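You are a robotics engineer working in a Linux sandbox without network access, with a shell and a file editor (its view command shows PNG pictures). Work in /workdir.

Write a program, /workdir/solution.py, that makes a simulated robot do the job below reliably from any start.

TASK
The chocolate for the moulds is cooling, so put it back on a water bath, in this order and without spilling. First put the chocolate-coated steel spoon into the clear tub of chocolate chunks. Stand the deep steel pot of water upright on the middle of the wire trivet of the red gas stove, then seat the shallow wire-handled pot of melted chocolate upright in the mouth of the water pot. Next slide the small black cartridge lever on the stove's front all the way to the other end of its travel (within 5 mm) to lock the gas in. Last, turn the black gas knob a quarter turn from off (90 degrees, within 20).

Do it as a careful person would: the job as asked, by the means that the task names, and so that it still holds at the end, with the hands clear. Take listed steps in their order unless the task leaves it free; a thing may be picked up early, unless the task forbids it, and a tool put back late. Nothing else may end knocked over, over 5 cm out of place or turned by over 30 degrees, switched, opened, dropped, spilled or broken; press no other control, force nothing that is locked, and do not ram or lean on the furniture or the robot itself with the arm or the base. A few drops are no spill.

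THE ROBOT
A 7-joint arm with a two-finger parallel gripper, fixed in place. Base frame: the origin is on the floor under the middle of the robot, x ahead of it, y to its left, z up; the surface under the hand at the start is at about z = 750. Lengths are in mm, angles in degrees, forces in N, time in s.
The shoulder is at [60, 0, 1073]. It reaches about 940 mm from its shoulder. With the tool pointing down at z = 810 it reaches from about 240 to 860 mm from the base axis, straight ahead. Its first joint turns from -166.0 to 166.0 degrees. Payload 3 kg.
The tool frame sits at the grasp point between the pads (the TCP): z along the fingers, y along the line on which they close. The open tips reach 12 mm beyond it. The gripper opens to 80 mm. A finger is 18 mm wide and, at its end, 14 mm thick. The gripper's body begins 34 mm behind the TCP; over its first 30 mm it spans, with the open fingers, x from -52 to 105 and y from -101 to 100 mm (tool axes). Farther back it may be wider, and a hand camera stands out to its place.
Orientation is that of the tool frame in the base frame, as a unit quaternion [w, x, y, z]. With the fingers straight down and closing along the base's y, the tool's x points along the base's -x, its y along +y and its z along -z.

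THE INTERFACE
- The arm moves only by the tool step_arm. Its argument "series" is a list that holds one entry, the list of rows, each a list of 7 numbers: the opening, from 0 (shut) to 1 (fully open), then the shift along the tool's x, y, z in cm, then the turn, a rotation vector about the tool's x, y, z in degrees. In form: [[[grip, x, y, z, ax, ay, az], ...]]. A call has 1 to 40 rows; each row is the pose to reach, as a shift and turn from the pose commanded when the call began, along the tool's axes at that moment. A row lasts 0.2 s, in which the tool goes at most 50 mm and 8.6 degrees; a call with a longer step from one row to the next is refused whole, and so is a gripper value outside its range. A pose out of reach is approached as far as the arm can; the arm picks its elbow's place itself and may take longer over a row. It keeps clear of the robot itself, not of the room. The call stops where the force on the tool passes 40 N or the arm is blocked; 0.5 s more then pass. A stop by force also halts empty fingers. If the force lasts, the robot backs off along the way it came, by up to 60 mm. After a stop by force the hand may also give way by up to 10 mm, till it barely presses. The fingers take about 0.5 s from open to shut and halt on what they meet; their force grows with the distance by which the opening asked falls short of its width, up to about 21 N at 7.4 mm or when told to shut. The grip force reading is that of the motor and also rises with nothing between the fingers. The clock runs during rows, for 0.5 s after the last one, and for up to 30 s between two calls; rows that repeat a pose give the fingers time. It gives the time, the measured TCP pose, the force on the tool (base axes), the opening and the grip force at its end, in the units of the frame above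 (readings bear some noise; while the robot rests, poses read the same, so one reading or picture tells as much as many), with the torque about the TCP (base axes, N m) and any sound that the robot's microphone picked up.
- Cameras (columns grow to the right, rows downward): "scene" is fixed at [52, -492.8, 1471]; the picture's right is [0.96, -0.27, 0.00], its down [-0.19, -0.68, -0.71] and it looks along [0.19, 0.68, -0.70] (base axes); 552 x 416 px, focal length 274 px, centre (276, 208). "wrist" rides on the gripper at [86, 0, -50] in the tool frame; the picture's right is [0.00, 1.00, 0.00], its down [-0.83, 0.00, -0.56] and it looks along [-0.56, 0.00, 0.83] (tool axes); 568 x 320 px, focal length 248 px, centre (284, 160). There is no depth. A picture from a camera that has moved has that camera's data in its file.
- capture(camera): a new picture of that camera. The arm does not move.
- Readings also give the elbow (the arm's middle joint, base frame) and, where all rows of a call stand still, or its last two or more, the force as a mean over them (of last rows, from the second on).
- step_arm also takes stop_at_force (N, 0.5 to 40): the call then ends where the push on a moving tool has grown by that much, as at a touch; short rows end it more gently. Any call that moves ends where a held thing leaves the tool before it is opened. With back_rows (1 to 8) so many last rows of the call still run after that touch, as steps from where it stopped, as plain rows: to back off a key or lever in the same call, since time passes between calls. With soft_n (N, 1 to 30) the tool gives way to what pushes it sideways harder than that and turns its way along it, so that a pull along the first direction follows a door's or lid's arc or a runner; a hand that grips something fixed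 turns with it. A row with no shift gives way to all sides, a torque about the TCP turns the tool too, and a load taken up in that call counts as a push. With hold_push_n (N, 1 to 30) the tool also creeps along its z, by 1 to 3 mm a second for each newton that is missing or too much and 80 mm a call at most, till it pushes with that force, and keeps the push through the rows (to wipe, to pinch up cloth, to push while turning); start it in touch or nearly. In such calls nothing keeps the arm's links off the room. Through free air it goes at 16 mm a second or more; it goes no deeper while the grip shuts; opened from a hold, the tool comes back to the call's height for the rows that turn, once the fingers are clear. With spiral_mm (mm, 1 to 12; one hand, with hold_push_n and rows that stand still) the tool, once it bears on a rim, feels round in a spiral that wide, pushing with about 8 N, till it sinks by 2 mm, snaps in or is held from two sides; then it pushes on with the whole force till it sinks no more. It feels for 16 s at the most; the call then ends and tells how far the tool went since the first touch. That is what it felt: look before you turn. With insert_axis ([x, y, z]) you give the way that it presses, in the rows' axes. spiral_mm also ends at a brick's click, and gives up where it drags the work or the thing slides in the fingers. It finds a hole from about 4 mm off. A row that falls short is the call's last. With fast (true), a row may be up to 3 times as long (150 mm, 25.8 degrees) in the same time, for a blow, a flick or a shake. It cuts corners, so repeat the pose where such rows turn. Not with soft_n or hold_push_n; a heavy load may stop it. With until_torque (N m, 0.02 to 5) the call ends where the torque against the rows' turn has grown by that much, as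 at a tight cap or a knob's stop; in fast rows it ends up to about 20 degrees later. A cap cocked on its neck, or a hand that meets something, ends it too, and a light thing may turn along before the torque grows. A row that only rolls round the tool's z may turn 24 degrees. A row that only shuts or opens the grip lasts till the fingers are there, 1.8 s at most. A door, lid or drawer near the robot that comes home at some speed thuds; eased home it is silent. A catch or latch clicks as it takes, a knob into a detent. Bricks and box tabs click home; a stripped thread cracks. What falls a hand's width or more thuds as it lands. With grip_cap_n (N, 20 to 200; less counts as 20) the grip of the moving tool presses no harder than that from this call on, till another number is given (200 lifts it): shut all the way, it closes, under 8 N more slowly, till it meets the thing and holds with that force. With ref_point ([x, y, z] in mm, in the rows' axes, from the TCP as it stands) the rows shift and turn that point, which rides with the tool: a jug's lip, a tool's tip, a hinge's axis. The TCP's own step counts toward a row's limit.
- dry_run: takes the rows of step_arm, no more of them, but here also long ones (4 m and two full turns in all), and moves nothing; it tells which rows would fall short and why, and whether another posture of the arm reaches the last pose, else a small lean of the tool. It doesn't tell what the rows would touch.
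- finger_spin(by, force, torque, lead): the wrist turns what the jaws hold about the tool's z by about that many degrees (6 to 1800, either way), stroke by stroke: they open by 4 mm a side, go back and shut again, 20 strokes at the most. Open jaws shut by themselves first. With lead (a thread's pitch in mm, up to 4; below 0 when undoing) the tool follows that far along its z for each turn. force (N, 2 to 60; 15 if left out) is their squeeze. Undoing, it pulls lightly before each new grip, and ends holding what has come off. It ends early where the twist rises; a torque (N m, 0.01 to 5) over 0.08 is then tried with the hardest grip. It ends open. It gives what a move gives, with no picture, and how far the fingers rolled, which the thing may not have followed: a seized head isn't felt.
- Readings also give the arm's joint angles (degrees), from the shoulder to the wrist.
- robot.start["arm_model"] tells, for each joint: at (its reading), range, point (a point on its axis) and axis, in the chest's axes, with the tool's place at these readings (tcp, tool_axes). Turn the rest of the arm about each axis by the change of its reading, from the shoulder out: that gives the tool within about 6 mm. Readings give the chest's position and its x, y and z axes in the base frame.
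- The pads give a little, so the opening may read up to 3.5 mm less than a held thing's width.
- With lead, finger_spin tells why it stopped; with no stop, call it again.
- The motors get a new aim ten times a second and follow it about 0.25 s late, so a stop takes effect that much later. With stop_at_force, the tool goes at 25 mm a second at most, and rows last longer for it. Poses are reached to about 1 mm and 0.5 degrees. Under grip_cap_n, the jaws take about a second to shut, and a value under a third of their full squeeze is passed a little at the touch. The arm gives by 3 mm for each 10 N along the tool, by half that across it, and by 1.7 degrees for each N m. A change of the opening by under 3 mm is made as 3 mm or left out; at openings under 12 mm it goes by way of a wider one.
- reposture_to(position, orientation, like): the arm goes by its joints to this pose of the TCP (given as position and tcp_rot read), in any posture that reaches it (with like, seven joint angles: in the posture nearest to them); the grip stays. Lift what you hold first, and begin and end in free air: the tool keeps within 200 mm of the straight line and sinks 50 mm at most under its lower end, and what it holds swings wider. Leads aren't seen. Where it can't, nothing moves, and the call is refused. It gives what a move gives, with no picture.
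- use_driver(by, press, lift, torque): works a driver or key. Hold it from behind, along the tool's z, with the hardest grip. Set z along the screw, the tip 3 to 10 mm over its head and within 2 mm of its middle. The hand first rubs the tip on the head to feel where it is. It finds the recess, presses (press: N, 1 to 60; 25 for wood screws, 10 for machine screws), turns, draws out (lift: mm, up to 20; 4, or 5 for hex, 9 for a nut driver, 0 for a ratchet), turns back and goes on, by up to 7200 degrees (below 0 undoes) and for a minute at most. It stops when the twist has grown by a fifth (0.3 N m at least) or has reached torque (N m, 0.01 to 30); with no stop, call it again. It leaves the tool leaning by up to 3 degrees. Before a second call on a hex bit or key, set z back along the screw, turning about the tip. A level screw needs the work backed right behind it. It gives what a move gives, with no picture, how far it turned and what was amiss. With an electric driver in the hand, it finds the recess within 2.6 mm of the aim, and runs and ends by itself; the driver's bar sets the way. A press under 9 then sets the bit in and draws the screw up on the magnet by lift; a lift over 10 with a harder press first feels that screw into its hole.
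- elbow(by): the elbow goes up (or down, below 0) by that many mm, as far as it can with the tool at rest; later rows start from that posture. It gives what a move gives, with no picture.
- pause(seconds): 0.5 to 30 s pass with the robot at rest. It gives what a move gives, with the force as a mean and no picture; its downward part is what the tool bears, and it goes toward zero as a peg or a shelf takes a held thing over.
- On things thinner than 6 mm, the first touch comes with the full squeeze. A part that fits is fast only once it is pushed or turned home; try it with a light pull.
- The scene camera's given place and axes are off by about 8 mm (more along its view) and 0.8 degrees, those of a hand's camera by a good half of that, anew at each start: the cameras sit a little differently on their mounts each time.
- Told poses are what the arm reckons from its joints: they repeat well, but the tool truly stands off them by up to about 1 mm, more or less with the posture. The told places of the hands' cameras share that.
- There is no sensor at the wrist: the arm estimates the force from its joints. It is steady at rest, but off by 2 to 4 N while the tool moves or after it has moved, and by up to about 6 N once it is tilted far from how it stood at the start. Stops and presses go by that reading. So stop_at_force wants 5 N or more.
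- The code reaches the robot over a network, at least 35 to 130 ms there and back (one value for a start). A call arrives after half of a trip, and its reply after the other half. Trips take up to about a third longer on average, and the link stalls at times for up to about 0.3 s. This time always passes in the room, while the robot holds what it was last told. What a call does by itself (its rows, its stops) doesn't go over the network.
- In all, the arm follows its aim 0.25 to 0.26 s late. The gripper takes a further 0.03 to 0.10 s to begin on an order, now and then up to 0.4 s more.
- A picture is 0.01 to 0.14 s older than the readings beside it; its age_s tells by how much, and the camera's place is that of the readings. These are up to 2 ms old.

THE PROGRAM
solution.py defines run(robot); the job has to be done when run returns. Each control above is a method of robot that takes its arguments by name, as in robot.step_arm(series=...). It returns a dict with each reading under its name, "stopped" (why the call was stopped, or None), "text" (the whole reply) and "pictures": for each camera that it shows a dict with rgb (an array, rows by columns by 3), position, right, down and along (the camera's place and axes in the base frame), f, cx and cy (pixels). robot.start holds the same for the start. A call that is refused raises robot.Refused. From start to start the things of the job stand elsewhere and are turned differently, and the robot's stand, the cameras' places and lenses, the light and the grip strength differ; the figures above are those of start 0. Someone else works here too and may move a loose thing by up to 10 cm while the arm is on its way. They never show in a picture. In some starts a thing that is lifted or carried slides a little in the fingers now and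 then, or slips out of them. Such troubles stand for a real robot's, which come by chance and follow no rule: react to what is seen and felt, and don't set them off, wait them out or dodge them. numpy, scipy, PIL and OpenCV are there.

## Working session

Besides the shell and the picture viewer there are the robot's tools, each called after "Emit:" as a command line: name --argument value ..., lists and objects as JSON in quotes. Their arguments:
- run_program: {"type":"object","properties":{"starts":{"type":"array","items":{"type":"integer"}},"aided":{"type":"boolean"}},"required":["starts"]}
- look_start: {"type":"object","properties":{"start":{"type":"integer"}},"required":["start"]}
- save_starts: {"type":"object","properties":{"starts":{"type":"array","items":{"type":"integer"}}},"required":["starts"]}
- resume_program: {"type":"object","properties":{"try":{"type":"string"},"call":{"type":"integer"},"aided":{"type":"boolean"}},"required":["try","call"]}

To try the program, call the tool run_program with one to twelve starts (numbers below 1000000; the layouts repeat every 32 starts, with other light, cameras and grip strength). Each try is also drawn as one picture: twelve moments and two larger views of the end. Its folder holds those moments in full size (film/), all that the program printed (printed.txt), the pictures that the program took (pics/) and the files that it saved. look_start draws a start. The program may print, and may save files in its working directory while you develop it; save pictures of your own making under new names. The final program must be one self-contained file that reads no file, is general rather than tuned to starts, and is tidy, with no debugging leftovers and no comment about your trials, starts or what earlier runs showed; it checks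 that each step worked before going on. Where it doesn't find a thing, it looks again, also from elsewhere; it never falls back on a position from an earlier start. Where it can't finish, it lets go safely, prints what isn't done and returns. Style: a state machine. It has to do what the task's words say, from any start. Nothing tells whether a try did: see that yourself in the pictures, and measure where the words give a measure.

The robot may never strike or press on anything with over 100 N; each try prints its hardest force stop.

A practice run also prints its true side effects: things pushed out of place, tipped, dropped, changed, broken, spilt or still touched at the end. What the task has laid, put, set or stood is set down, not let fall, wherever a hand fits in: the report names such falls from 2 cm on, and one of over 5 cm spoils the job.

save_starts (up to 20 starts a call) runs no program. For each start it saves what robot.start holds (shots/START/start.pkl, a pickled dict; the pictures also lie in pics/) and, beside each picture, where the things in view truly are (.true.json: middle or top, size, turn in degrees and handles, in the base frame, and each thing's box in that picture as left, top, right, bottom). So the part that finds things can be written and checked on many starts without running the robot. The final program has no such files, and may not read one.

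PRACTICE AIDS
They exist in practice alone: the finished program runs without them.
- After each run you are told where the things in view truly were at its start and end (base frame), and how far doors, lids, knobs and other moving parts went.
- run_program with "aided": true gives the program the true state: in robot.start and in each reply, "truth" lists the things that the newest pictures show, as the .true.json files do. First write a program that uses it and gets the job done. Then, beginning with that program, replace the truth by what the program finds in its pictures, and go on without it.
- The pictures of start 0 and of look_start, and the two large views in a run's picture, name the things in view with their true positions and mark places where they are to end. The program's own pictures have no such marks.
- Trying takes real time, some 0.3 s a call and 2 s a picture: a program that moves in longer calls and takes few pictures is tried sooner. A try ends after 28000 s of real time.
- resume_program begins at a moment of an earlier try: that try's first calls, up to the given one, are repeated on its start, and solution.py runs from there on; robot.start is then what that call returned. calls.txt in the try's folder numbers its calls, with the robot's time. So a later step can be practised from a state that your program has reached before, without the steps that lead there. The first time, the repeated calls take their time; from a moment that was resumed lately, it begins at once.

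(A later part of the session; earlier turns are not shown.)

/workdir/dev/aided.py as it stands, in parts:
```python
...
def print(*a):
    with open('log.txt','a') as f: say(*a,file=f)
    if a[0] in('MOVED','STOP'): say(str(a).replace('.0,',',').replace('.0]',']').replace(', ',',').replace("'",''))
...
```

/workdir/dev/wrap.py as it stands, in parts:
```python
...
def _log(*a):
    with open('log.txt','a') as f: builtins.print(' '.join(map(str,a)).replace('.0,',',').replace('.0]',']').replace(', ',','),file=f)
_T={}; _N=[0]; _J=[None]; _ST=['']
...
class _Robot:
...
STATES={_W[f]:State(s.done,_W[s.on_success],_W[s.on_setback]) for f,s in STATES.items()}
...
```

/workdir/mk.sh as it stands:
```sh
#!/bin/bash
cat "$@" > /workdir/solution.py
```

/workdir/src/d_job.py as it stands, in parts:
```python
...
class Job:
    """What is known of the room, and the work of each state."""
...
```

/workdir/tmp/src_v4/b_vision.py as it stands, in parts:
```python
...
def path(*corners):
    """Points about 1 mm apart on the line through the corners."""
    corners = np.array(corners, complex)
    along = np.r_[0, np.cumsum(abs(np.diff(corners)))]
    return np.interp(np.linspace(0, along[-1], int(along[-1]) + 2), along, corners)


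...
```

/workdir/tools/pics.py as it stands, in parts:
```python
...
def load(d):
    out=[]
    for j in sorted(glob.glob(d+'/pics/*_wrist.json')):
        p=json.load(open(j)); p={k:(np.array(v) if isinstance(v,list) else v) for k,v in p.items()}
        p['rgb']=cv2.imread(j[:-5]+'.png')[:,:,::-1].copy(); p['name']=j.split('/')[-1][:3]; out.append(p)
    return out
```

View /workdir/tmp/m_tubs.png

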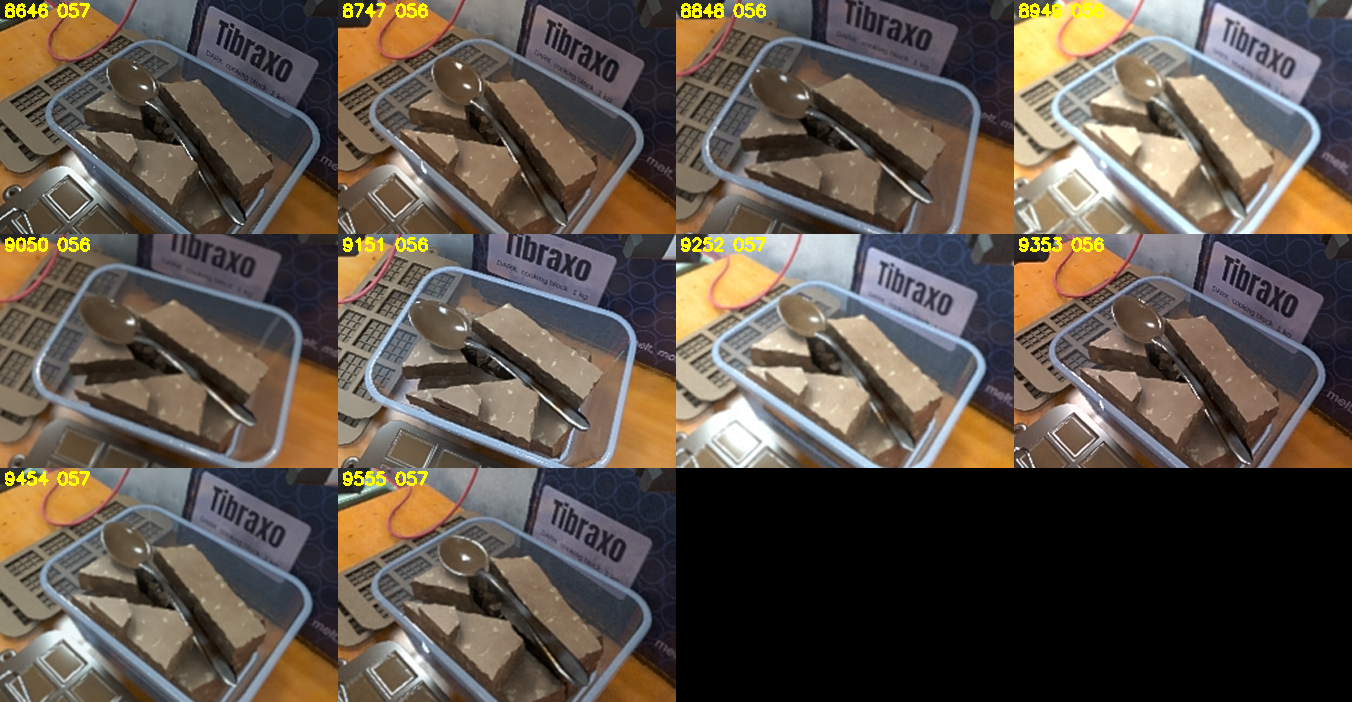

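View /workdir/tmp/m_mould.png

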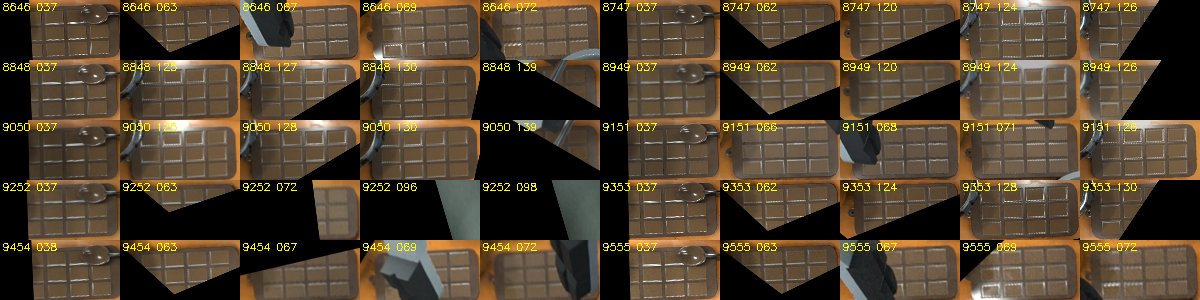

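View /workdir/runs/061_start9555/film.png

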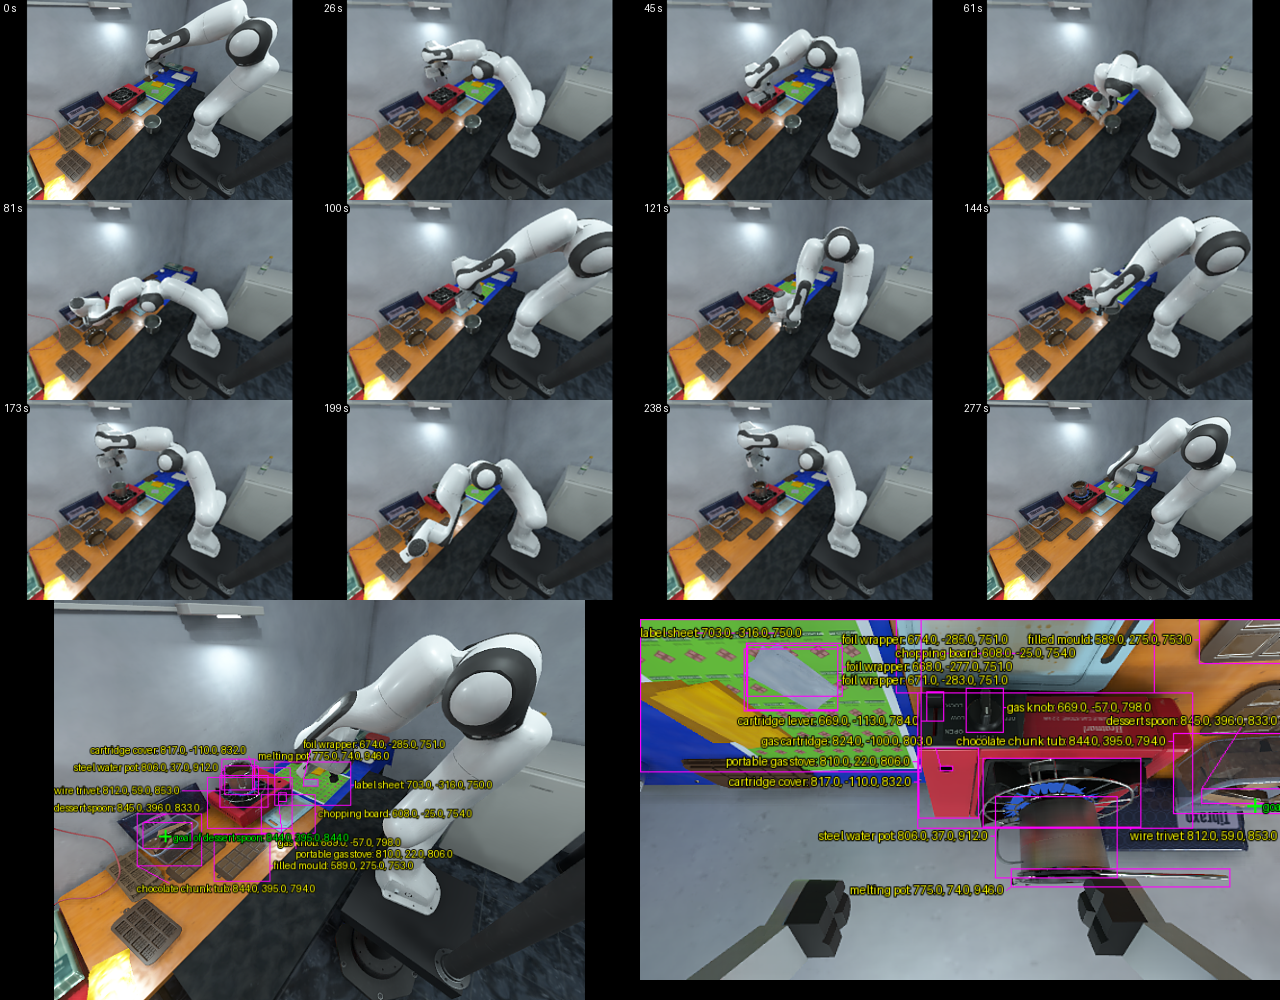

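Emit:
run_program --starts '[9656,9757,9858,9959,10060,10161,10262,10363,10464,10565,10666,10767]'

```text
start 9656: the program ran to its end; ended at 254 s after 145 calls; force stops 0; side effects: none; picture: runs/062_start9656/film.png
truly, at the start (base frame, mm): dessert spoon middle [628.0, 99.0, 764.0], turned -89.0 degrees; chocolate chunk tub middle [844.0, 346.0, 794.0], turned -84.0 degrees; steel water pot middle [408.0, -195.0, 797.0], turned -107.0 degrees; stove trivet top [806.0, 1.0, 865.0], turned -90.0 degrees; melting pot middle [588.0, 393.0, 784.0], turned -100.0 degrees; cartridge lever middle [669.0, -163.0, 818.0], slid to 0.0 (shut 0.0, open 34.0); gas knob middle [669.0, -107.0, 798.0], turned to 0.0 degrees (shut 0.0, open 170.0); chopping board middle [608.0, -75.0, 754.0], turned -93.0 degrees; wire trivet middle [812.0, 9.0, 853.0], turned -90.0 degrees; cartridge cover middle [817.0, -160.0, 832.0], turned to -0.0 degrees (shut 0.0, open 100.0); portable gas stove middle [810.0, -27.0, 806.0], turned -91.0 degrees; gas cartridge middle [824.0, -150.0, 802.0], turned -91.0 degrees; foil wrapper middle [668.0, -327.0, 751.0], its own corners [[619.0, -319.0, 751.0], [647.0, -372.0, 751.0], [717.0, -335.0, 750.0], [689.0, -282.0, 751.0]], 100% lying open; foil wrapper middle [671.0, -333.0, 751.0], its own corners [[621.0, -337.0, 751.0], [661.0, -382.0, 751.0], [721.0, -329.0, 751.0], [681.0, -284.0, 751.0]], 100% lying open; foil wrapper middle [674.0, -335.0, 751.0], its own corners [[624.0, -333.0, 751.0], [658.0, -382.0, 751.0], [724.0, -337.0, 751.0], [690.0, -288.0, 751.0]], 100% lying open
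truly, at the end (base frame, mm): dessert spoon middle [840.0, 345.0, 825.0], turned -96.0 degrees; chocolate chunk tub middle [844.0, 346.0, 794.0], turned -85.0 degrees; steel water pot middle [804.0, -16.0, 912.0], turned 170.0 degrees; melting pot middle [774.0, 22.0, 947.0], turned -121.0 degrees; cartridge lever middle [669.0, -163.0, 784.0], slid to 34.0 (shut 0.0, open 34.0); gas knob middle [669.0, -107.0, 798.0], turned to 90.3 degrees (shut 0.0, open 170.0); chopping board middle [608.0, -75.0, 754.0], turned -93.0 degrees; cartridge cover middle [816.0, -160.0, 832.0], turned to -0.0 degrees (shut 0.0, open 100.0); foil wrapper middle [668.0, -327.0, 751.0], its own corners [[619.0, -319.0, 751.0], [647.0, -372.0, 751.0], [717.0, -335.0, 750.0], [689.0, -282.0, 751.0]], 100% lying open; foil wrapper middle [671.0, -333.0, 751.0], its own corners [[621.0, -337.0, 751.0], [661.0, -382.0, 751.0], [721.0, -329.0, 751.0], [681.0, -284.0, 751.0]], 100% lying open; wire trivet middle [812.0, 10.0, 853.0], turned -90.0 degrees; foil wrapper middle [674.0, -335.0, 751.0], its own corners [[624.0, -333.0, 751.0], [658.0, -382.0, 751.0], [724.0, -337.0, 751.0], [690.0, -288.0, 751.0]], 100% lying open; portable gas stove middle [810.0, -27.0, 806.0], turned -91.0 degrees; gas cartridge middle [824.0, -150.0, 803.0], turned 89.0 degrees; label sheet middle [703.0, -366.0, 750.0], its own corners [[501.0, -222.0, 750.0], [507.0, -519.0, 751.0], [905.0, -510.0, 750.0], [899.0, -213.0, 750.0]], 100% lying open; filled mould middle [589.0, 225.0, 753.0], turned 2.0 degrees
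truly, parts that move: cartridge lever slides from 0 (shut) to 34 (open) mm: 0 at the start, 0 to 34 on the way, 34 at the end; gas knob turns from 0 (shut) to 170 (open) degrees: 0 at the start, 0 to 90.3 on the way, 90.3 at the end; cartridge cover turns from 0 (shut) to 100 (open) degrees: -0 at the start, -0 to -0 on the way, -0 at the end
Done.

start 9757: the program ran to its end; ended at 259 s after 145 calls; force stops 0; side effects: none; picture: runs/062_start9757/film.png
truly, at the start (base frame, mm): dessert spoon middle [628.0, -201.0, 764.0], turned -89.0 degrees; chocolate chunk tub middle [844.0, 45.0, 794.0], turned -85.0 degrees; steel water pot middle [331.0, -393.0, 797.0], turned 46.0 degrees; stove trivet top [806.0, -299.0, 865.0], turned -90.0 degrees; melting pot middle [588.0, 92.0, 784.0], turned -100.0 degrees; water bath top [344.0, -406.0, 790.0], turned 68.0 degrees; cartridge lever middle [669.0, -463.0, 818.0], slid to 0.0 (shut 0.0, open 34.0); gas knob middle [669.0, -407.0, 798.0], turned to 0.0 degrees (shut 0.0, open 170.0); filled mould middle [589.0, -75.0, 753.0], turned 2.0 degrees; pointed chocolate chunk middle [801.0, 57.0, 834.0], turned -85.0 degrees; filled mould middle [727.0, 34.0, 753.0], turned 4.0 degrees; chocolate slab middle [814.0, 51.0, 816.0], turned -85.0 degrees; chocolate slab middle [820.0, 44.0, 791.0], turned -85.0 degrees; chocolate wedge middle [835.0, 95.0, 815.0], turned -85.0 degrees; long chocolate shard middle [864.0, 27.0, 822.0], turned -82.0 degrees; chocolate slab middle [848.0, 8.0, 766.0], turned -85.0 degrees
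truly, at the end (base frame, mm): dessert spoon middle [841.0, 47.0, 825.0], turned -97.0 degrees; chocolate chunk tub middle [844.0, 45.0, 794.0], turned -85.0 degrees; steel water pot middle [816.0, -279.0, 912.0], turned -22.0 degrees; stove trivet top [806.0, -299.0, 865.0], turned -90.0 degrees; melting pot middle [776.0, -278.0, 946.0], turned -120.0 degrees; cartridge lever middle [669.0, -463.0, 784.0], slid to 34.0 (shut 0.0, open 34.0); gas knob middle [669.0, -407.0, 798.0], turned to 90.3 degrees (shut 0.0, open 170.0); chopping board middle [608.0, -375.0, 754.0], turned -93.0 degrees; cartridge cover middle [816.0, -460.0, 832.0], turned to -0.0 degrees (shut 0.0, open 100.0); wire trivet middle [812.0, -291.0, 853.0], turned -90.0 degrees; foil wrapper middle [668.0, -627.0, 751.0], its own corners [[618.0, -619.0, 751.0], [647.0, -672.0, 751.0], [717.0, -635.0, 750.0], [689.0, -582.0, 751.0]], 100% lying open; foil wrapper middle [671.0, -633.0, 751.0], its own corners [[621.0, -637.0, 751.0], [660.0, -682.0, 751.0], [721.0, -630.0, 751.0], [681.0, -584.0, 751.0]], 100% lying open; foil wrapper middle [674.0, -635.0, 751.0], its own corners [[624.0, -633.0, 751.0], [657.0, -682.0, 751.0], [724.0, -638.0, 751.0], [690.0, -588.0, 751.0]], 100% lying open; portable gas stove middle [810.0, -328.0, 806.0], turned -91.0 degrees; gas cartridge middle [824.0, -450.0, 803.0], turned -91.0 degrees; label sheet middle [703.0, -666.0, 750.0], its own corners [[501.0, -522.0, 750.0], [507.0, -819.0, 751.0], [905.0, -810.0, 750.0], [899.0, -514.0, 750.0]], 100% lying open
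truly, parts that move: cartridge lever slides from 0 (shut) to 34 (open) mm: 0 at the start, 0 to 34 on the way, 34 at the end; gas knob turns from 0 (shut) to 170 (open) degrees: 0 at the start, 0 to 90.3 on the way, 90.3 at the end; cartridge cover turns from 0 (shut) to 100 (open) degrees: -0 at the start, -0 to -0 on the way, -0 at the end
Done.

start 9858: the program ran to its end; ended at 267 s after 146 calls; force stops 0; side effects: none; picture: runs/062_start9858/film.png
truly, at the start (base frame, mm): dessert spoon middle [628.0, 99.0, 764.0], turned -89.0 degrees; chocolate chunk tub middle [844.0, 345.0, 794.0], turned -85.0 degrees; steel water pot middle [327.0, 138.0, 797.0], turned 12.0 degrees; stove trivet top [806.0, 1.0, 865.0], turned -90.0 degrees; melting pot middle [589.0, 392.0, 784.0], turned -100.0 degrees; cartridge lever middle [669.0, -163.0, 818.0], slid to 0.0 (shut 0.0, open 34.0); gas knob middle [669.0, -107.0, 798.0], turned to 0.0 degrees (shut 0.0, open 170.0); chopping board middle [608.0, -75.0, 754.0], turned -93.0 degrees; wire trivet middle [812.0, 9.0, 853.0], turned -90.0 degrees; cartridge cover middle [817.0, -160.0, 832.0], turned to -0.0 degrees (shut 0.0, open 100.0); portable gas stove middle [810.0, -28.0, 806.0], turned -91.0 degrees
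truly, at the end (base frame, mm): dessert spoon middle [843.0, 348.0, 825.0], turned -98.0 degrees; chocolate chunk tub middle [844.0, 345.0, 794.0], turned -85.0 degrees; steel water pot middle [807.0, -15.0, 912.0], turned -179.0 degrees; melting pot middle [772.0, 24.0, 947.0], turned -120.0 degrees; cartridge lever middle [669.0, -163.0, 784.0], slid to 34.0 (shut 0.0, open 34.0); gas knob middle [669.0, -107.0, 798.0], turned to 90.0 degrees (shut 0.0, open 170.0); chopping board middle [608.0, -75.0, 754.0], turned -93.0 degrees; cartridge cover middle [816.0, -160.0, 832.0], turned to -0.0 degrees (shut 0.0, open 100.0); foil wrapper middle [668.0, -327.0, 751.0], its own corners [[619.0, -319.0, 751.0], [647.0, -372.0, 751.0], [717.0, -335.0, 750.0], [689.0, -282.0, 751.0]], 100% lying open; wire trivet middle [812.0, 9.0, 853.0], turned -90.0 degrees; foil wrapper middle [671.0, -333.0, 751.0], its own corners [[621.0, -337.0, 751.0], [660.0, -382.0, 751.0], [721.0, -330.0, 751.0], [681.0, -284.0, 751.0]], 100% lying open; foil wrapper middle [674.0, -335.0, 751.0], its own corners [[624.0, -333.0, 751.0], [658.0, -382.0, 751.0], [724.0, -338.0, 751.0], [690.0, -288.0, 751.0]], 100% lying open; portable gas stove middle [810.0, -27.0, 806.0], turned -91.0 degrees; gas cartridge middle [824.0, -150.0, 803.0], turned -91.0 degrees; label sheet middle [703.0, -366.0, 750.0], its own corners [[501.0, -222.0, 750.0], [507.0, -519.0, 751.0], [905.0, -510.0, 750.0], [899.0, -214.0, 750.0]], 100% lying open; filled mould middle [588.0, 225.0, 753.0], turned 2.0 degrees
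truly, parts that move: cartridge lever slides from 0 (shut) to 34 (open) mm: 0 at the start, 0 to 34 on the way, 34 at the end; gas knob turns from 0 (shut) to 170 (open) degrees: 0 at the start, 0 to 90 on the way, 90 at the end; cartridge cover turns from 0 (shut) to 100 (open) degrees: -0 at the start, -0 to -0 on the way, -0 at the end
Done.

start 9959: the program ran to its end; ended at 203 s after 103 calls; force stops 0; side effects: none; picture: runs/062_start9959/film.png
truly, at the start (base frame, mm): dessert spoon middle [678.0, 49.0, 764.0], turned -89.0 degrees; chocolate chunk tub middle [894.0, 295.0, 794.0], turned -85.0 degrees; steel water pot middle [323.0, -195.0, 797.0], turned 176.0 degrees; stove trivet top [856.0, -49.0, 865.0], turned -90.0 degrees; melting pot middle [639.0, 342.0, 784.0], turned -100.0 degrees; water bath top [324.0, -176.0, 790.0], turned -162.0 degrees; cartridge lever middle [719.0, -213.0, 818.0], slid to 0.0 (shut 0.0, open 34.0); gas knob middle [719.0, -157.0, 798.0], turned to 0.0 degrees (shut 0.0, open 170.0); chopping board middle [658.0, -125.0, 754.0], turned -93.0 degrees
truly, at the end (base frame, mm): dessert spoon middle [702.0, 15.0, 761.0], turned -99.0 degrees; chocolate chunk tub middle [894.0, 295.0, 794.0], turned -85.0 degrees; steel water pot middle [323.0, -195.0, 797.0], turned 176.0 degrees; stove trivet top [859.0, -50.0, 865.0], turned -90.0 degrees; melting pot middle [639.0, 342.0, 784.0], turned -100.0 degrees; water bath top [324.0, -176.0, 790.0], turned -162.0 degrees; cartridge lever middle [719.0, -213.0, 818.0], slid to 0.0 (shut 0.0, open 34.0); gas knob middle [719.0, -157.0, 798.0], turned to 0.0 degrees (shut 0.0, open 170.0)
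truly, parts that move: cartridge lever slides from 0 (shut) to 34 (open) mm: 0 at the start, 0 to 0 on the way, 0 at the end; gas knob turns from 0 (shut) to 170 (open) degrees: 0 at the start, 0 to 0 on the way, 0 at the end; cartridge cover turns from 0 (shut) to 100 (open) degrees: -0 at the start, -0 to -0 on the way, -0 at the end
take_spoon: a move was stopped: stopped in row 7: the held thing left the tool; the commanded pose is now the measured one
take_spoon: the fingers missed the spoon
take_spoon: the fingers missed the spoon
take_spoon: the fingers missed the spoon
take_spoon: the fingers missed the spoon
Not done: the spoon in the tub, the water pot on the trivet, the melting pot in the water pot, the cartridge locked, the gas knob turned, the hand drawn back.

start 10060: the program ran to its end; ended at 261 s after 145 calls; force stops 0; side effects: none; picture: runs/062_start10060/film.png
truly, at the start (base frame, mm): dessert spoon middle [678.0, 49.0, 764.0], turned -89.0 degrees; chocolate chunk tub middle [894.0, 296.0, 794.0], turned -84.0 degrees; steel water pot middle [358.0, 113.0, 797.0], turned -53.0 degrees; stove trivet top [856.0, -49.0, 865.0], turned -90.0 degrees; melting pot middle [638.0, 343.0, 784.0], turned -100.0 degrees; water bath top [343.0, 102.0, 790.0], turned -31.0 degrees; cartridge lever middle [719.0, -213.0, 818.0], slid to 0.0 (shut 0.0, open 34.0); gas knob middle [719.0, -157.0, 798.0], turned to 0.0 degrees (shut 0.0, open 170.0)
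truly, at the end (base frame, mm): dessert spoon middle [895.0, 298.0, 833.0], turned -97.0 degrees; chocolate chunk tub middle [894.0, 295.0, 794.0], turned -85.0 degrees; steel water pot middle [859.0, -66.0, 912.0], turned 177.0 degrees; stove trivet top [856.0, -49.0, 865.0], turned -90.0 degrees; melting pot middle [827.0, -28.0, 946.0], turned -120.0 degrees; cartridge lever middle [719.0, -213.0, 784.0], slid to 34.0 (shut 0.0, open 34.0); gas knob middle [719.0, -157.0, 798.0], turned to 90.1 degrees (shut 0.0, open 170.0); chopping board middle [658.0, -125.0, 754.0], turned -93.0 degrees; cartridge cover middle [867.0, -210.0, 832.0], turned to -0.0 degrees (shut 0.0, open 100.0); foil wrapper middle [718.0, -377.0, 751.0], its own corners [[669.0, -369.0, 751.0], [697.0, -422.0, 751.0], [767.0, -385.0, 750.0], [739.0, -332.0, 751.0]], 100% lying open; wire trivet middle [862.0, -41.0, 853.0], turned -90.0 degrees; foil wrapper middle [721.0, -383.0, 751.0], its own corners [[671.0, -387.0, 751.0], [711.0, -432.0, 751.0], [771.0, -379.0, 751.0], [731.0, -334.0, 751.0]], 100% lying open; foil wrapper middle [724.0, -385.0, 751.0], its own corners [[674.0, -383.0, 751.0], [708.0, -432.0, 751.0], [774.0, -387.0, 751.0], [740.0, -338.0, 751.0]], 100% lying open; portable gas stove middle [860.0, -77.0, 806.0], turned -91.0 degrees; gas cartridge middle [874.0, -200.0, 803.0], turned 89.0 degrees; label sheet middle [753.0, -416.0, 750.0], its own corners [[551.0, -272.0, 750.0], [557.0, -569.0, 751.0], [955.0, -560.0, 750.0], [949.0, -263.0, 750.0]], 100% lying open
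truly, parts that move: cartridge lever slides from 0 (shut) to 34 (open) mm: 0 at the start, 0 to 34 on the way, 34 at the end; gas knob turns from 0 (shut) to 170 (open) degrees: 0 at the start, 0 to 90.1 on the way, 90.1 at the end; cartridge cover turns from 0 (shut) to 100 (open) degrees: -0 at the start, -0 to -0 on the way, -0 at the end
Done.

start 10161: the program ran to its end; ended at 261 s after 144 calls; force stops 0; side effects: none; picture: runs/062_start10161/film.png
truly, at the start (base frame, mm): dessert spoon middle [628.0, -1.0, 764.0], turned -89.0 degrees; chocolate chunk tub middle [844.0, 246.0, 794.0], turned -84.0 degrees; steel water pot middle [332.0, 60.0, 797.0], turned 108.0 degrees; stove trivet top [806.0, -99.0, 865.0], turned -90.0 degrees; melting pot middle [588.0, 293.0, 784.0], turned -100.0 degrees; water bath top [350.0, 66.0, 790.0], turned 130.0 degrees; cartridge lever middle [669.0, -263.0, 818.0], slid to 0.0 (shut 0.0, open 34.0); gas knob middle [669.0, -207.0, 798.0], turned to 0.0 degrees (shut 0.0, open 170.0); chopping board middle [608.0, -175.0, 754.0], turned -93.0 degrees
truly, at the end (base frame, mm): dessert spoon middle [843.0, 249.0, 825.0], turned -99.0 degrees; chocolate chunk tub middle [844.0, 246.0, 794.0], turned -84.0 degrees; steel water pot middle [813.0, -78.0, 912.0], turned -11.0 degrees; stove trivet top [806.0, -99.0, 865.0], turned -90.0 degrees; melting pot middle [777.0, -77.0, 946.0], turned -120.0 degrees; cartridge lever middle [669.0, -263.0, 784.0], slid to 34.0 (shut 0.0, open 34.0); gas knob middle [669.0, -207.0, 798.0], turned to 89.9 degrees (shut 0.0, open 170.0); chopping board middle [608.0, -175.0, 754.0], turned -93.0 degrees; cartridge cover middle [816.0,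 -260.0, 832.0], turned to -0.0 degrees (shut 0.0, open 100.0); foil wrapper middle [668.0, -427.0, 751.0], its own corners [[619.0, -419.0, 751.0], [647.0, -472.0, 751.0], [717.0, -435.0, 750.0], [689.0, -382.0, 751.0]], 100% lying open; wire trivet middle [812.0, -90.0, 853.0], turned -90.0 degrees; foil wrapper middle [671.0, -433.0, 751.0], its own corners [[621.0, -437.0, 751.0], [661.0, -482.0, 751.0], [721.0, -429.0, 751.0], [681.0, -384.0, 751.0]], 100% lying open; foil wrapper middle [674.0, -435.0, 751.0], its own corners [[624.0, -433.0, 751.0], [658.0, -482.0, 751.0], [724.0, -437.0, 751.0], [690.0, -388.0, 751.0]], 100% lying open; portable gas stove middle [810.0, -127.0, 806.0], turned -91.0 degrees; gas cartridge middle [824.0, -250.0, 803.0], turned 89.0 degrees; label sheet middle [703.0, -466.0, 750.0], its own corners [[501.0, -322.0, 750.0], [507.0, -619.0, 751.0], [905.0, -610.0, 750.0], [899.0, -313.0, 750.0]], 100% lying open
truly, parts that move: cartridge lever slides from 0 (shut) to 34 (open) mm: 0 at the start, 0 to 34 on the way, 34 at the end; gas knob turns from 0 (shut) to 170 (open) degrees: 0 at the start, 0 to 89.9 on the way, 89.9 at the end; cartridge cover turns from 0 (shut) to 100 (open) degrees: -0 at the start, -0 to -0 on the way, -0 at the end
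Done.

start 10262: the program ran to its end; ended at 280 s after 144 calls; force stops 0; side effects: none; picture: runs/062_start10262/film.png
truly, at the start (base frame, mm): dessert spoon middle [628.0, -101.0, 764.0], turned -89.0 degrees; chocolate chunk tub middle [844.0, 146.0, 794.0], turned -84.0 degrees; steel water pot middle [311.0, -377.0, 797.0], turned -20.0 degrees; stove trivet top [806.0, -199.0, 865.0], turned -90.0 degrees; melting pot middle [588.0, 193.0, 784.0], turned -100.0 degrees; water bath top [305.0, -395.0, 790.0], turned 2.0 degrees; cartridge lever middle [669.0, -363.0, 818.0], slid to 0.0 (shut 0.0, open 34.0); gas knob middle [669.0, -307.0, 798.0], turned to 0.0 degrees (shut 0.0, open 170.0); filled mould middle [589.0, 25.0, 753.0], turned 2.0 degrees
truly, at the end (base frame, mm): dessert spoon middle [840.0, 147.0, 825.0], turned -96.0 degrees; chocolate chunk tub middle [844.0, 146.0, 794.0], turned -85.0 degrees; steel water pot middle [805.0, -215.0, 912.0], turned 165.0 degrees; stove trivet top [806.0, -199.0, 865.0], turned -90.0 degrees; melting pot middle [777.0, -179.0, 946.0], turned -120.0 degrees; cartridge lever middle [669.0, -363.0, 784.0], slid to 34.0 (shut 0.0, open 34.0); gas knob middle [669.0, -307.0, 798.0], turned to 90.3 degrees (shut 0.0, open 170.0); chopping board middle [608.0, -275.0, 754.0], turned -93.0 degrees; cartridge cover middle [817.0, -360.0, 832.0], turned to -0.0 degrees (shut 0.0, open 100.0); foil wrapper middle [668.0, -527.0, 751.0], its own corners [[619.0, -519.0, 751.0], [647.0, -572.0, 751.0], [717.0, -535.0, 750.0], [689.0, -482.0, 751.0]], 100% lying open; foil wrapper middle [671.0, -533.0, 751.0], its own corners [[621.0, -537.0, 751.0], [661.0, -582.0, 751.0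], [721.0, -529.0, 751.0], [681.0, -484.0, 751.0]], 100% lying open; wire trivet middle [812.0, -191.0, 853.0], turned -90.0 degrees; foil wrapper middle [674.0, -535.0, 751.0], its own corners [[624.0, -533.0, 751.0], [658.0, -582.0, 751.0], [724.0, -537.0, 751.0], [690.0, -488.0, 751.0]], 100% lying open; portable gas stove middle [810.0, -227.0, 806.0], turned -91.0 degrees; gas cartridge middle [824.0, -350.0, 803.0], turned 89.0 degrees; label sheet middle [703.0, -566.0, 750.0], its own corners [[501.0, -422.0, 750.0], [507.0, -719.0, 751.0], [905.0, -710.0, 750.0], [899.0, -413.0, 750.0]], 100% lying open
truly, parts that move: cartridge lever slides from 0 (shut) to 34 (open) mm: 0 at the start, 0 to 34 on the way, 34 at the end; gas knob turns from 0 (shut) to 170 (open) degrees: 0 at the start, 0 to 90.3 on the way, 90.3 at the end; cartridge cover turns from 0 (shut) to 100 (open) degrees: -0 at the start, -0 to -0 on the way, -0 at the end
Done.

start 10363: the program ran to its end; ended at 272 s after 145 calls; force stops 0; side effects: none; picture: runs/062_start10363/film.png
truly, at the start (base frame, mm): dessert spoon middle [678.0, -151.0, 764.0], turned -89.0 degrees; chocolate chunk tub middle [894.0, 95.0, 794.0], turned -85.0 degrees; steel water pot middle [328.0, -190.0, 797.0], turned -23.0 degrees; stove trivet top [856.0, -249.0, 865.0], turned -90.0 degrees; melting pot middle [639.0, 142.0, 784.0], turned -100.0 degrees; water bath top [321.0, -207.0, 790.0], turned -1.0 degrees; cartridge lever middle [719.0, -413.0, 818.0], slid to 0.0 (shut 0.0, open 34.0); gas knob middle [719.0, -357.0, 798.0], turned to 0.0 degrees (shut 0.0, open 170.0)
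truly, at the end (base frame, mm): dessert spoon middle [890.0, 98.0, 825.0], turned -96.0 degrees; chocolate chunk tub middle [894.0, 95.0, 794.0], turned -85.0 degrees; steel water pot middle [850.0, -265.0, 912.0], turned 162.0 degrees; melting pot middle [821.0, -228.0, 947.0], turned -121.0 degrees; cartridge lever middle [719.0, -413.0, 784.0], slid to 34.0 (shut 0.0, open 34.0); gas knob middle [719.0, -357.0, 798.0], turned to 89.7 degrees (shut 0.0, open 170.0); chopping board middle [658.0, -325.0, 754.0], turned -93.0 degrees; cartridge cover middle [866.0, -410.0, 832.0], turned to -0.0 degrees (shut 0.0, open 100.0); foil wrapper middle [718.0, -577.0, 751.0], its own corners [[668.0, -569.0, 751.0], [697.0, -622.0, 751.0], [767.0, -585.0, 750.0], [739.0, -532.0, 751.0]], 100% lying open; foil wrapper middle [721.0, -583.0, 751.0], its own corners [[671.0, -587.0, 751.0], [710.0, -632.0, 751.0], [771.0, -580.0, 751.0], [731.0, -534.0, 751.0]], 100% lying open; wire trivet middle [862.0, -241.0, 853.0], turned -90.0 degrees; foil wrapper middle [724.0, -585.0, 751.0], its own corners [[674.0, -583.0, 751.0], [708.0, -632.0, 751.0], [774.0, -588.0, 751.0], [740.0, -538.0, 751.0]], 100% lying open; portable gas stove middle [860.0, -278.0, 806.0], turned -91.0 degrees; gas cartridge middle [874.0, -400.0, 803.0], turned 89.0 degrees; label sheet middle [753.0, -616.0, 750.0], its own corners [[551.0, -472.0, 750.0], [557.0, -769.0, 751.0], [955.0, -760.0, 750.0], [949.0, -464.0, 750.0]], 100% lying open; filled mould middle [639.0, -25.0, 753.0], turned 2.0 degrees
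truly, parts that move: cartridge lever slides from 0 (shut) to 34 (open) mm: 0 at the start, 0 to 34 on the way, 34 at the end; gas knob turns from 0 (shut) to 170 (open) degrees: 0 at the start, 0 to 89.7 on the way, 89.7 at the end; cartridge cover turns from 0 (shut) to 100 (open) degrees: -0 at the start, -0 to -0 on the way, -0 at the end
Done.

start 10464: the program ran to its end; ended at 268 s after 144 calls; force stops 0; side effects: none; picture: runs/062_start10464/film.png
truly, at the start (base frame, mm): dessert spoon middle [628.0, 99.0, 764.0], turned -89.0 degrees; chocolate chunk tub middle [844.0, 346.0, 794.0], turned -84.0 degrees; steel water pot middle [349.0, -246.0, 797.0], turned 167.0 degrees; stove trivet top [806.0, 1.0, 865.0], turned -90.0 degrees; melting pot middle [588.0, 393.0, 784.0], turned -100.0 degrees; water bath top [353.0, -228.0, 790.0], turned -171.0 degrees; cartridge lever middle [669.0, -163.0, 818.0], slid to 0.0 (shut 0.0, open 34.0); gas knob middle [669.0, -107.0, 798.0], turned to 0.0 degrees (shut 0.0, open 170.0); chopping board middle [608.0, -75.0, 754.0], turned -93.0 degrees; filled mould middle [589.0, 225.0, 753.0], turned 2.0 degrees; wire trivet middle [812.0, 9.0, 853.0], turned -90.0 degrees
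truly, at the end (base frame, mm): dessert spoon middle [841.0, 347.0, 825.0], turned -97.0 degrees; chocolate chunk tub middle [844.0, 346.0, 794.0], turned -85.0 degrees; steel water pot middle [808.0, 21.0, 912.0], turned 0.0 degrees; melting pot middle [774.0, 23.0, 947.0], turned -120.0 degrees; cartridge lever middle [669.0, -163.0, 784.0], slid to 34.0 (shut 0.0, open 34.0); gas knob middle [669.0, -107.0, 798.0], turned to 90.2 degrees (shut 0.0, open 170.0); chopping board middle [608.0, -75.0, 754.0], turned -93.0 degrees; cartridge cover middle [817.0, -160.0, 832.0], turned to -0.0 degrees (shut 0.0, open 100.0); foil wrapper middle [668.0, -327.0, 751.0], its own corners [[619.0, -319.0, 751.0], [647.0, -372.0, 751.0], [717.0, -335.0, 750.0], [689.0, -282.0, 751.0]], 100% lying open; wire trivet middle [812.0, 10.0, 853.0], turned -90.0 degrees; foil wrapper middle [671.0, -333.0, 751.0], its own corners [[621.0, -337.0, 751.0], [661.0, -382.0, 751.0], [721.0, -329.0, 751.0], [681.0, -284.0, 751.0]], 100% lying open; foil wrapper middle [674.0, -335.0, 751.0], its own corners [[624.0, -333.0, 751.0], [658.0, -382.0, 751.0], [724.0, -337.0, 751.0], [690.0, -288.0, 751.0]], 100% lying open; portable gas stove middle [810.0, -27.0, 806.0], turned -91.0 degrees; label sheet middle [703.0, -366.0, 750.0], its own corners [[501.0, -222.0, 750.0], [507.0, -519.0, 751.0], [905.0, -510.0, 750.0], [899.0, -213.0, 750.0]], 100% lying open; filled mould middle [589.0, 225.0, 753.0], turned 2.0 degrees
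truly, parts that move: cartridge lever slides from 0 (shut) to 34 (open) mm: 0 at the start, 0 to 34 on the way, 34 at the end; gas knob turns from 0 (shut) to 170 (open) degrees: 0 at the start, 0 to 90.2 on the way, 90.2 at the end; cartridge cover turns from 0 (shut) to 100 (open) degrees: -0 at the start, -0 to -0 on the way, -0 at the end
Done.

start 10565: the program ran to its end; ended at 270 s after 146 calls; force stops 0; side effects: none; picture: runs/062_start10565/film.png
truly, at the start (base frame, mm): dessert spoon middle [628.0, 99.0, 764.0], turned -89.0 degrees; chocolate chunk tub middle [844.0, 346.0, 794.0], turned -84.0 degrees; steel water pot middle [333.0, -244.0, 797.0], turned 149.0 degrees; stove trivet top [806.0, 1.0, 865.0], turned -90.0 degrees; melting pot middle [588.0, 393.0, 784.0], turned -100.0 degrees; water bath top [343.0, -228.0, 790.0], turned 171.0 degrees; cartridge lever middle [669.0, -163.0, 818.0], slid to 0.0 (shut 0.0, open 34.0); gas knob middle [669.0, -107.0, 798.0], turned to 0.0 degrees (shut 0.0, open 170.0); filled mould middle [589.0, 225.0, 753.0], turned 2.0 degrees
truly, at the end (base frame, mm): dessert spoon middle [841.0, 349.0, 825.0], turned -97.0 degrees; chocolate chunk tub middle [844.0, 346.0, 794.0], turned -85.0 degrees; steel water pot middle [810.0, 21.0, 912.0], turned -6.0 degrees; melting pot middle [774.0, 23.0, 947.0], turned -121.0 degrees; cartridge lever middle [669.0, -163.0, 784.0], slid to 34.0 (shut 0.0, open 34.0); gas knob middle [669.0, -107.0, 798.0], turned to 90.1 degrees (shut 0.0, open 170.0); chopping board middle [608.0, -75.0, 754.0], turned -93.0 degrees; cartridge cover middle [817.0, -160.0, 832.0], turned to -0.0 degrees (shut 0.0, open 100.0); foil wrapper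 middle [668.0, -327.0, 751.0], its own corners [[619.0, -319.0, 751.0], [647.0, -372.0, 751.0], [717.0, -335.0, 750.0], [689.0, -282.0, 751.0]], 100% lying open; wire trivet middle [812.0, 10.0, 853.0], turned -90.0 degrees; foil wrapper middle [671.0, -333.0, 751.0], its own corners [[621.0, -337.0, 751.0], [661.0, -382.0, 751.0], [721.0, -329.0, 751.0], [681.0, -284.0, 751.0]], 100% lying open; foil wrapper middle [674.0, -335.0, 751.0], its own corners [[624.0, -333.0, 751.0], [658.0, -382.0, 751.0], [724.0, -337.0, 751.0], [690.0, -288.0, 751.0]], 100% lying open; portable gas stove middle [811.0, -27.0, 806.0], turned -91.0 degrees; gas cartridge middle [824.0, -150.0, 803.0], turned 89.0 degrees; label sheet middle [703.0, -366.0, 750.0], its own corners [[501.0, -222.0, 750.0], [507.0, -519.0, 751.0], [905.0, -510.0, 750.0], [899.0, -213.0, 750.0]], 100% lying open; filled mould middle [589.0, 225.0, 753.0], turned 2.0 degrees
truly, parts that move: cartridge lever slides from 0 (shut) to 34 (open) mm: 0 at the start, 0 to 34 on the way, 34 at the end; gas knob turns from 0 (shut) to 170 (open) degrees: 0 at the start, 0 to 90.1 on the way, 90.1 at the end; cartridge cover turns from 0 (shut) to 100 (open) degrees: -0 at the start, -0 to -0 on the way, -0 at the end
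Done.

start 10666: the program ran to its end; ended at 272 s after 145 calls; force stops 0; side effects: none; picture: runs/062_start10666/film.png
truly, at the start (base frame, mm): dessert spoon middle [678.0, -151.0, 764.0], turned -89.0 degrees; chocolate chunk tub middle [894.0, 95.0, 794.0], turned -85.0 degrees; steel water pot middle [303.0, -172.0, 797.0], turned -4.0 degrees; stove trivet top [856.0, -249.0, 865.0], turned -90.0 degrees; melting pot middle [639.0, 142.0, 784.0], turned -100.0 degrees; water bath top [302.0, -191.0, 790.0], turned 18.0 degrees; cartridge lever middle [719.0, -413.0, 818.0], slid to 0.0 (shut 0.0, open 34.0); gas knob middle [719.0, -357.0, 798.0], turned to 0.0 degrees (shut 0.0, open 170.0)
truly, at the end (base frame, mm): dessert spoon middle [891.0, 98.0, 825.0], turned -97.0 degrees; chocolate chunk tub middle [894.0, 95.0, 794.0], turned -85.0 degrees; steel water pot middle [853.0, -263.0, 912.0], turned 161.0 degrees; stove trivet top [856.0, -249.0, 865.0], turned -90.0 degrees; melting pot middle [824.0, -224.0, 947.0], turned -120.0 degrees; cartridge lever middle [719.0, -413.0, 784.0], slid to 34.0 (shut 0.0, open 34.0); gas knob middle [719.0, -357.0, 798.0], turned to 89.8 degrees (shut 0.0, open 170.0); chopping board middle [658.0, -325.0, 754.0], turned -93.0 degrees; cartridge cover middle [866.0, -410.0, 832.0], turned to -0.0 degrees (shut 0.0, open 100.0); wire trivet middle [862.0, -241.0, 853.0], turned -90.0 degrees; foil wrapper middle [718.0, -577.0, 751.0], its own corners [[668.0, -569.0, 751.0], [697.0, -622.0, 751.0], [767.0, -585.0, 750.0], [739.0, -532.0, 751.0]], 100% lying open; foil wrapper middle [721.0, -583.0, 751.0], its own corners [[671.0, -587.0, 751.0], [710.0, -632.0, 751.0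], [771.0, -580.0, 751.0], [731.0, -534.0, 751.0]], 100% lying open; foil wrapper middle [724.0, -585.0, 751.0], its own corners [[674.0, -583.0, 751.0], [708.0, -632.0, 751.0], [774.0, -588.0, 751.0], [740.0, -538.0, 751.0]], 100% lying open; portable gas stove middle [860.0, -278.0, 806.0], turned -91.0 degrees; gas cartridge middle [874.0, -400.0, 803.0], turned -91.0 degrees; label sheet middle [753.0, -616.0, 750.0], its own corners [[551.0, -472.0, 750.0], [557.0, -769.0, 751.0], [955.0, -760.0, 750.0], [949.0, -464.0, 750.0]], 100% lying open
truly, parts that move: cartridge lever slides from 0 (shut) to 34 (open) mm: 0 at the start, 0 to 34 on the way, 34 at the end; gas knob turns from 0 (shut) to 170 (open) degrees: 0 at the start, 0 to 89.9 on the way, 89.8 at the end; cartridge cover turns from 0 (shut) to 100 (open) degrees: -0 at the start, -0 to -0 on the way, -0 at the end
Done.

start 10767: the program ran to its end; ended at 256 s after 145 calls; force stops 0; side effects: none; picture: runs/062_start10767/film.png
truly, at the start (base frame, mm): dessert spoon middle [678.0, 49.0, 764.0], turned -89.0 degrees; chocolate chunk tub middle [894.0, 295.0, 794.0], turned -85.0 degrees; steel water pot middle [344.0, -137.0, 797.0], turned 85.0 degrees; stove trivet top [856.0, -49.0, 865.0], turned -90.0 degrees; melting pot middle [639.0, 342.0, 784.0], turned -100.0 degrees; water bath top [363.0, -138.0, 790.0], turned 107.0 degrees; cartridge lever middle [719.0, -213.0, 818.0], slid to 0.0 (shut 0.0, open 34.0); gas knob middle [719.0, -157.0, 798.0], turned to 0.0 degrees (shut 0.0, open 170.0); filled mould middle [639.0, 175.0, 753.0], turned 2.0 degrees; chopping board middle [658.0, -125.0, 754.0], turned -93.0 degrees
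truly, at the end (base frame, mm): dessert spoon middle [891.0, 298.0, 825.0], turned -98.0 degrees; chocolate chunk tub middle [894.0, 295.0, 794.0], turned -85.0 degrees; steel water pot middle [858.0, -29.0, 912.0], turned -4.0 degrees; melting pot middle [822.0, -27.0, 947.0], turned -121.0 degrees; cartridge lever middle [719.0, -213.0, 784.0], slid to 33.8 (shut 0.0, open 34.0); gas knob middle [719.0, -157.0, 798.0], turned to 90.0 degrees (shut 0.0, open 170.0); chopping board middle [658.0, -125.0, 754.0], turned -93.0 degrees; cartridge cover middle [866.0, -210.0, 832.0], turned to -0.0 degrees (shut 0.0, open 100.0); foil wrapper middle [718.0, -377.0, 751.0], its own corners [[669.0, -369.0, 751.0], [697.0, -422.0, 751.0], [767.0, -385.0, 750.0], [739.0, -332.0, 751.0]], 100% lying open; wire trivet middle [862.0, -41.0, 853.0], turned -90.0 degrees; foil wrapper middle [721.0, -383.0, 751.0], its own corners [[671.0, -387.0, 751.0], [710.0, -432.0, 751.0], [771.0, -380.0, 751.0], [731.0, -334.0, 751.0]], 100% lying open; foil wrapper middle [724.0, -385.0, 751.0], its own corners [[674.0, -383.0, 751.0], [708.0, -432.0, 751.0], [774.0, -388.0, 751.0], [740.0, -338.0, 751.0]], 100% lying open; portable gas stove middle [860.0, -77.0, 806.0], turned -91.0 degrees; label sheet middle [753.0, -416.0, 750.0], its own corners [[551.0, -272.0, 750.0], [557.0, -569.0, 751.0], [955.0, -560.0, 750.0], [949.0, -264.0, 750.0]], 100% lying open; filled mould middle [639.0, 175.0, 753.0], turned 2.0 degrees
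truly, parts that move: cartridge lever slides from 0 (shut) to 34 (open) mm: 0 at the start, 0 to 33.8 on the way, 33.8 at the end; gas knob turns from 0 (shut) to 170 (open) degrees: 0 at the start, 0 to 90 on the way, 90 at the end; cartridge cover turns from 0 (shut) to 100 (open) degrees: -0 at the start, -0 to -0 on the way, -0 at the end
Done.
```

```bash
cd /workdir && cat tools/pics.py | head -20; sed -n '28,75p' runs/062_start9959/calls.txt | cut -c1-110; python3 - <<'EOF'
import sys; sys.path[:0]=['.','tools']
import pics,numpy as np,cv2
P=pics.load('runs/062_start9959'); print([(p['name'],np.round(p['position']).tolist()) for p in P[9:]])
ims=[]
for p in [P[i] for i in (12,13,14,15,18,21)]:
    im=p['rgb'][::-1,::-1,::-1][40:280,104:464]; im=cv2.resize(im,None,fx=1.25,fy=1.25,interpolation=cv2.INTER_CUBIC); cv2.putText(im,p['name'],(4,16),0,.55,(0,255,255),2); ims.append(im)
cv2.imwrite('tmp/m.png',np.vstack([np.hstack(ims[i:i+3]) for i in (0,3)]))
EOF
```

```text
import glob,json,cv2,numpy as np
def load(d):
    out=[]
    for j in sorted(glob.glob(d+'/pics/*_wrist.json')):
        p=json.load(open(j)); p={k:(np.array(v) if isinstance(v,list) else v) for k,v in p.items()}
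        p['rgb']=cv2.imread(j[:-5]+'.png')[:,:,::-1].copy(); p['name']=j.split('/')[-1][:3]; out.append(p)
    return out
28 48.2 s capture
29 52.4 s step_arm
30 52.4 s capture
31 55.3 s step_arm
32 60.3 s step_arm
33 61.7 s step_arm
34 63.8 s step_arm
35 66.0 s step_arm
36 67.8 s step_arm
37 69.4 s step_arm
38 71.2 s step_arm
39 73.0 s step_arm
40 74.7 s step_arm
41 77.5 s reposture_to
42 81.0 s step_arm
43 82.1 s step_arm
44 82.2 s capture
45 85.0 s step_arm
46 85.2 s capture
47 87.3 s step_arm
48 87.4 s capture
49 91.9 s step_arm
50 92.0 s capture
51 95.0 s step_arm
52 100.3 s step_arm
53 101.7 s step_arm
54 103.3 s step_arm
55 105.1 s step_arm
56 106.9 s step_arm
57 109.3 s step_arm
58 111.5 s reposture_to
59 114.8 s step_arm
60 116.0 s step_arm
61 116.0 s capture
62 118.8 s step_arm
63 118.9 s capture
64 122.5 s step_arm
65 122.6 s capture
66 125.5 s step_arm
67 130.6 s step_arm
68 132.0 s step_arm
69 133.6 s step_arm
70 135.4 s step_arm
71 137.2 s step_arm
72 139.6 s step_arm
73 141.8 s reposture_to
74 145.0 s step_arm
75 146.1 s step_arm
[('027', [757.0, 178.0, 1016.0]), ('032', [600.0, 70.0, 1004.0]), ('034', [604.0, 12.0, 1004.0]), ('037', [681.0, -16.0, 961.0]), ('055', [602.0, 52.0, 1004.0]), ('058', [604.0, -6.0, 1003.0]), ('060', [597.0, 22.0, 1003.0]), ('063', [667.0, -48.0, 960.0]), ('077', [615.0, 41.0, 1004.0]), ('079', [616.0, -18.0, 1004.0]), ('082', [672.0, -48.0, 960.0]), ('095', [617.0, 39.0, 1004.0]), ('098', [618.0, -18.0, 1004.0]), ('100', [679.0, -52.0, 960.0]), ('113', [620.0, 39.0, 1003.0]), ('116', [622.0, -19.0, 1003.0]), ('118', [686.0, -50.0, 961.0])]
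```

View /workdir/tmp/m.png

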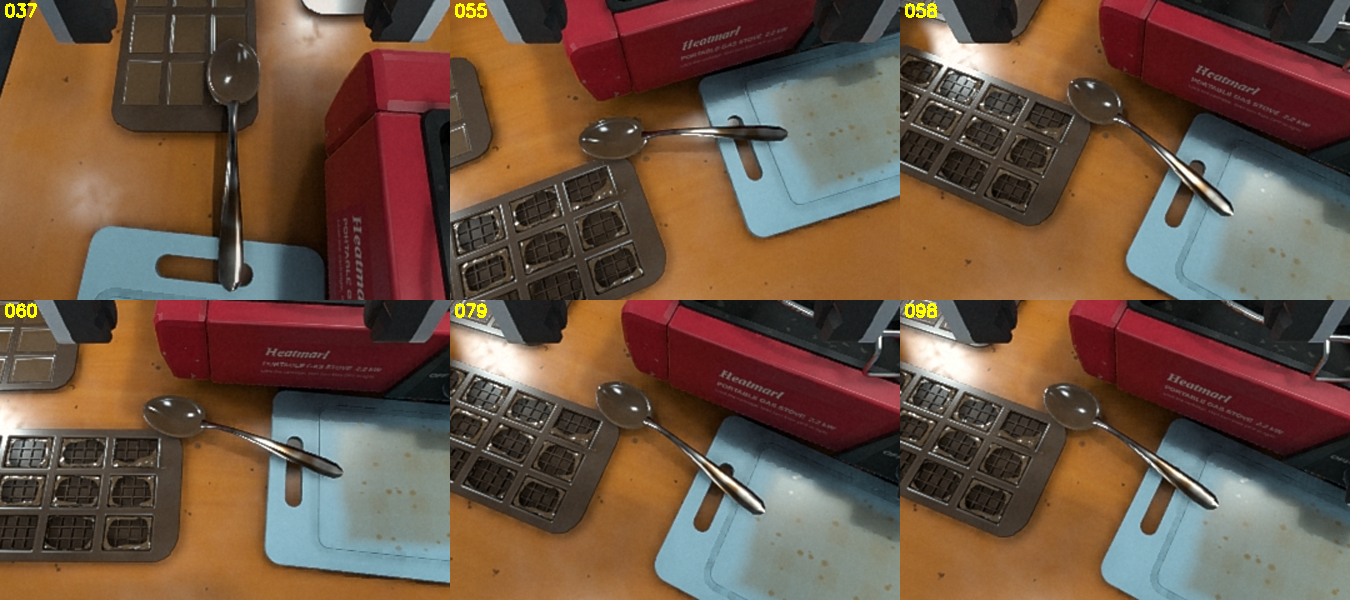

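```bash
cd /workdir && cat > dev/e20.py <<'EOF'

def run(robot):
    job=Job(_Robot(robot)); _J[0]=job; S={f.__name__:f for f in STATES}
    S['survey'](job)
    _log('truth',_T['dessert spoon'])
    try: S['take_spoon'](job)
    except Setback as e: print(e)
    _log('truth',_T['dessert spoon'])
EOF
./mk.sh src/*.py dev/wrap.py dev/e20.py
```

```text
(no output)
```

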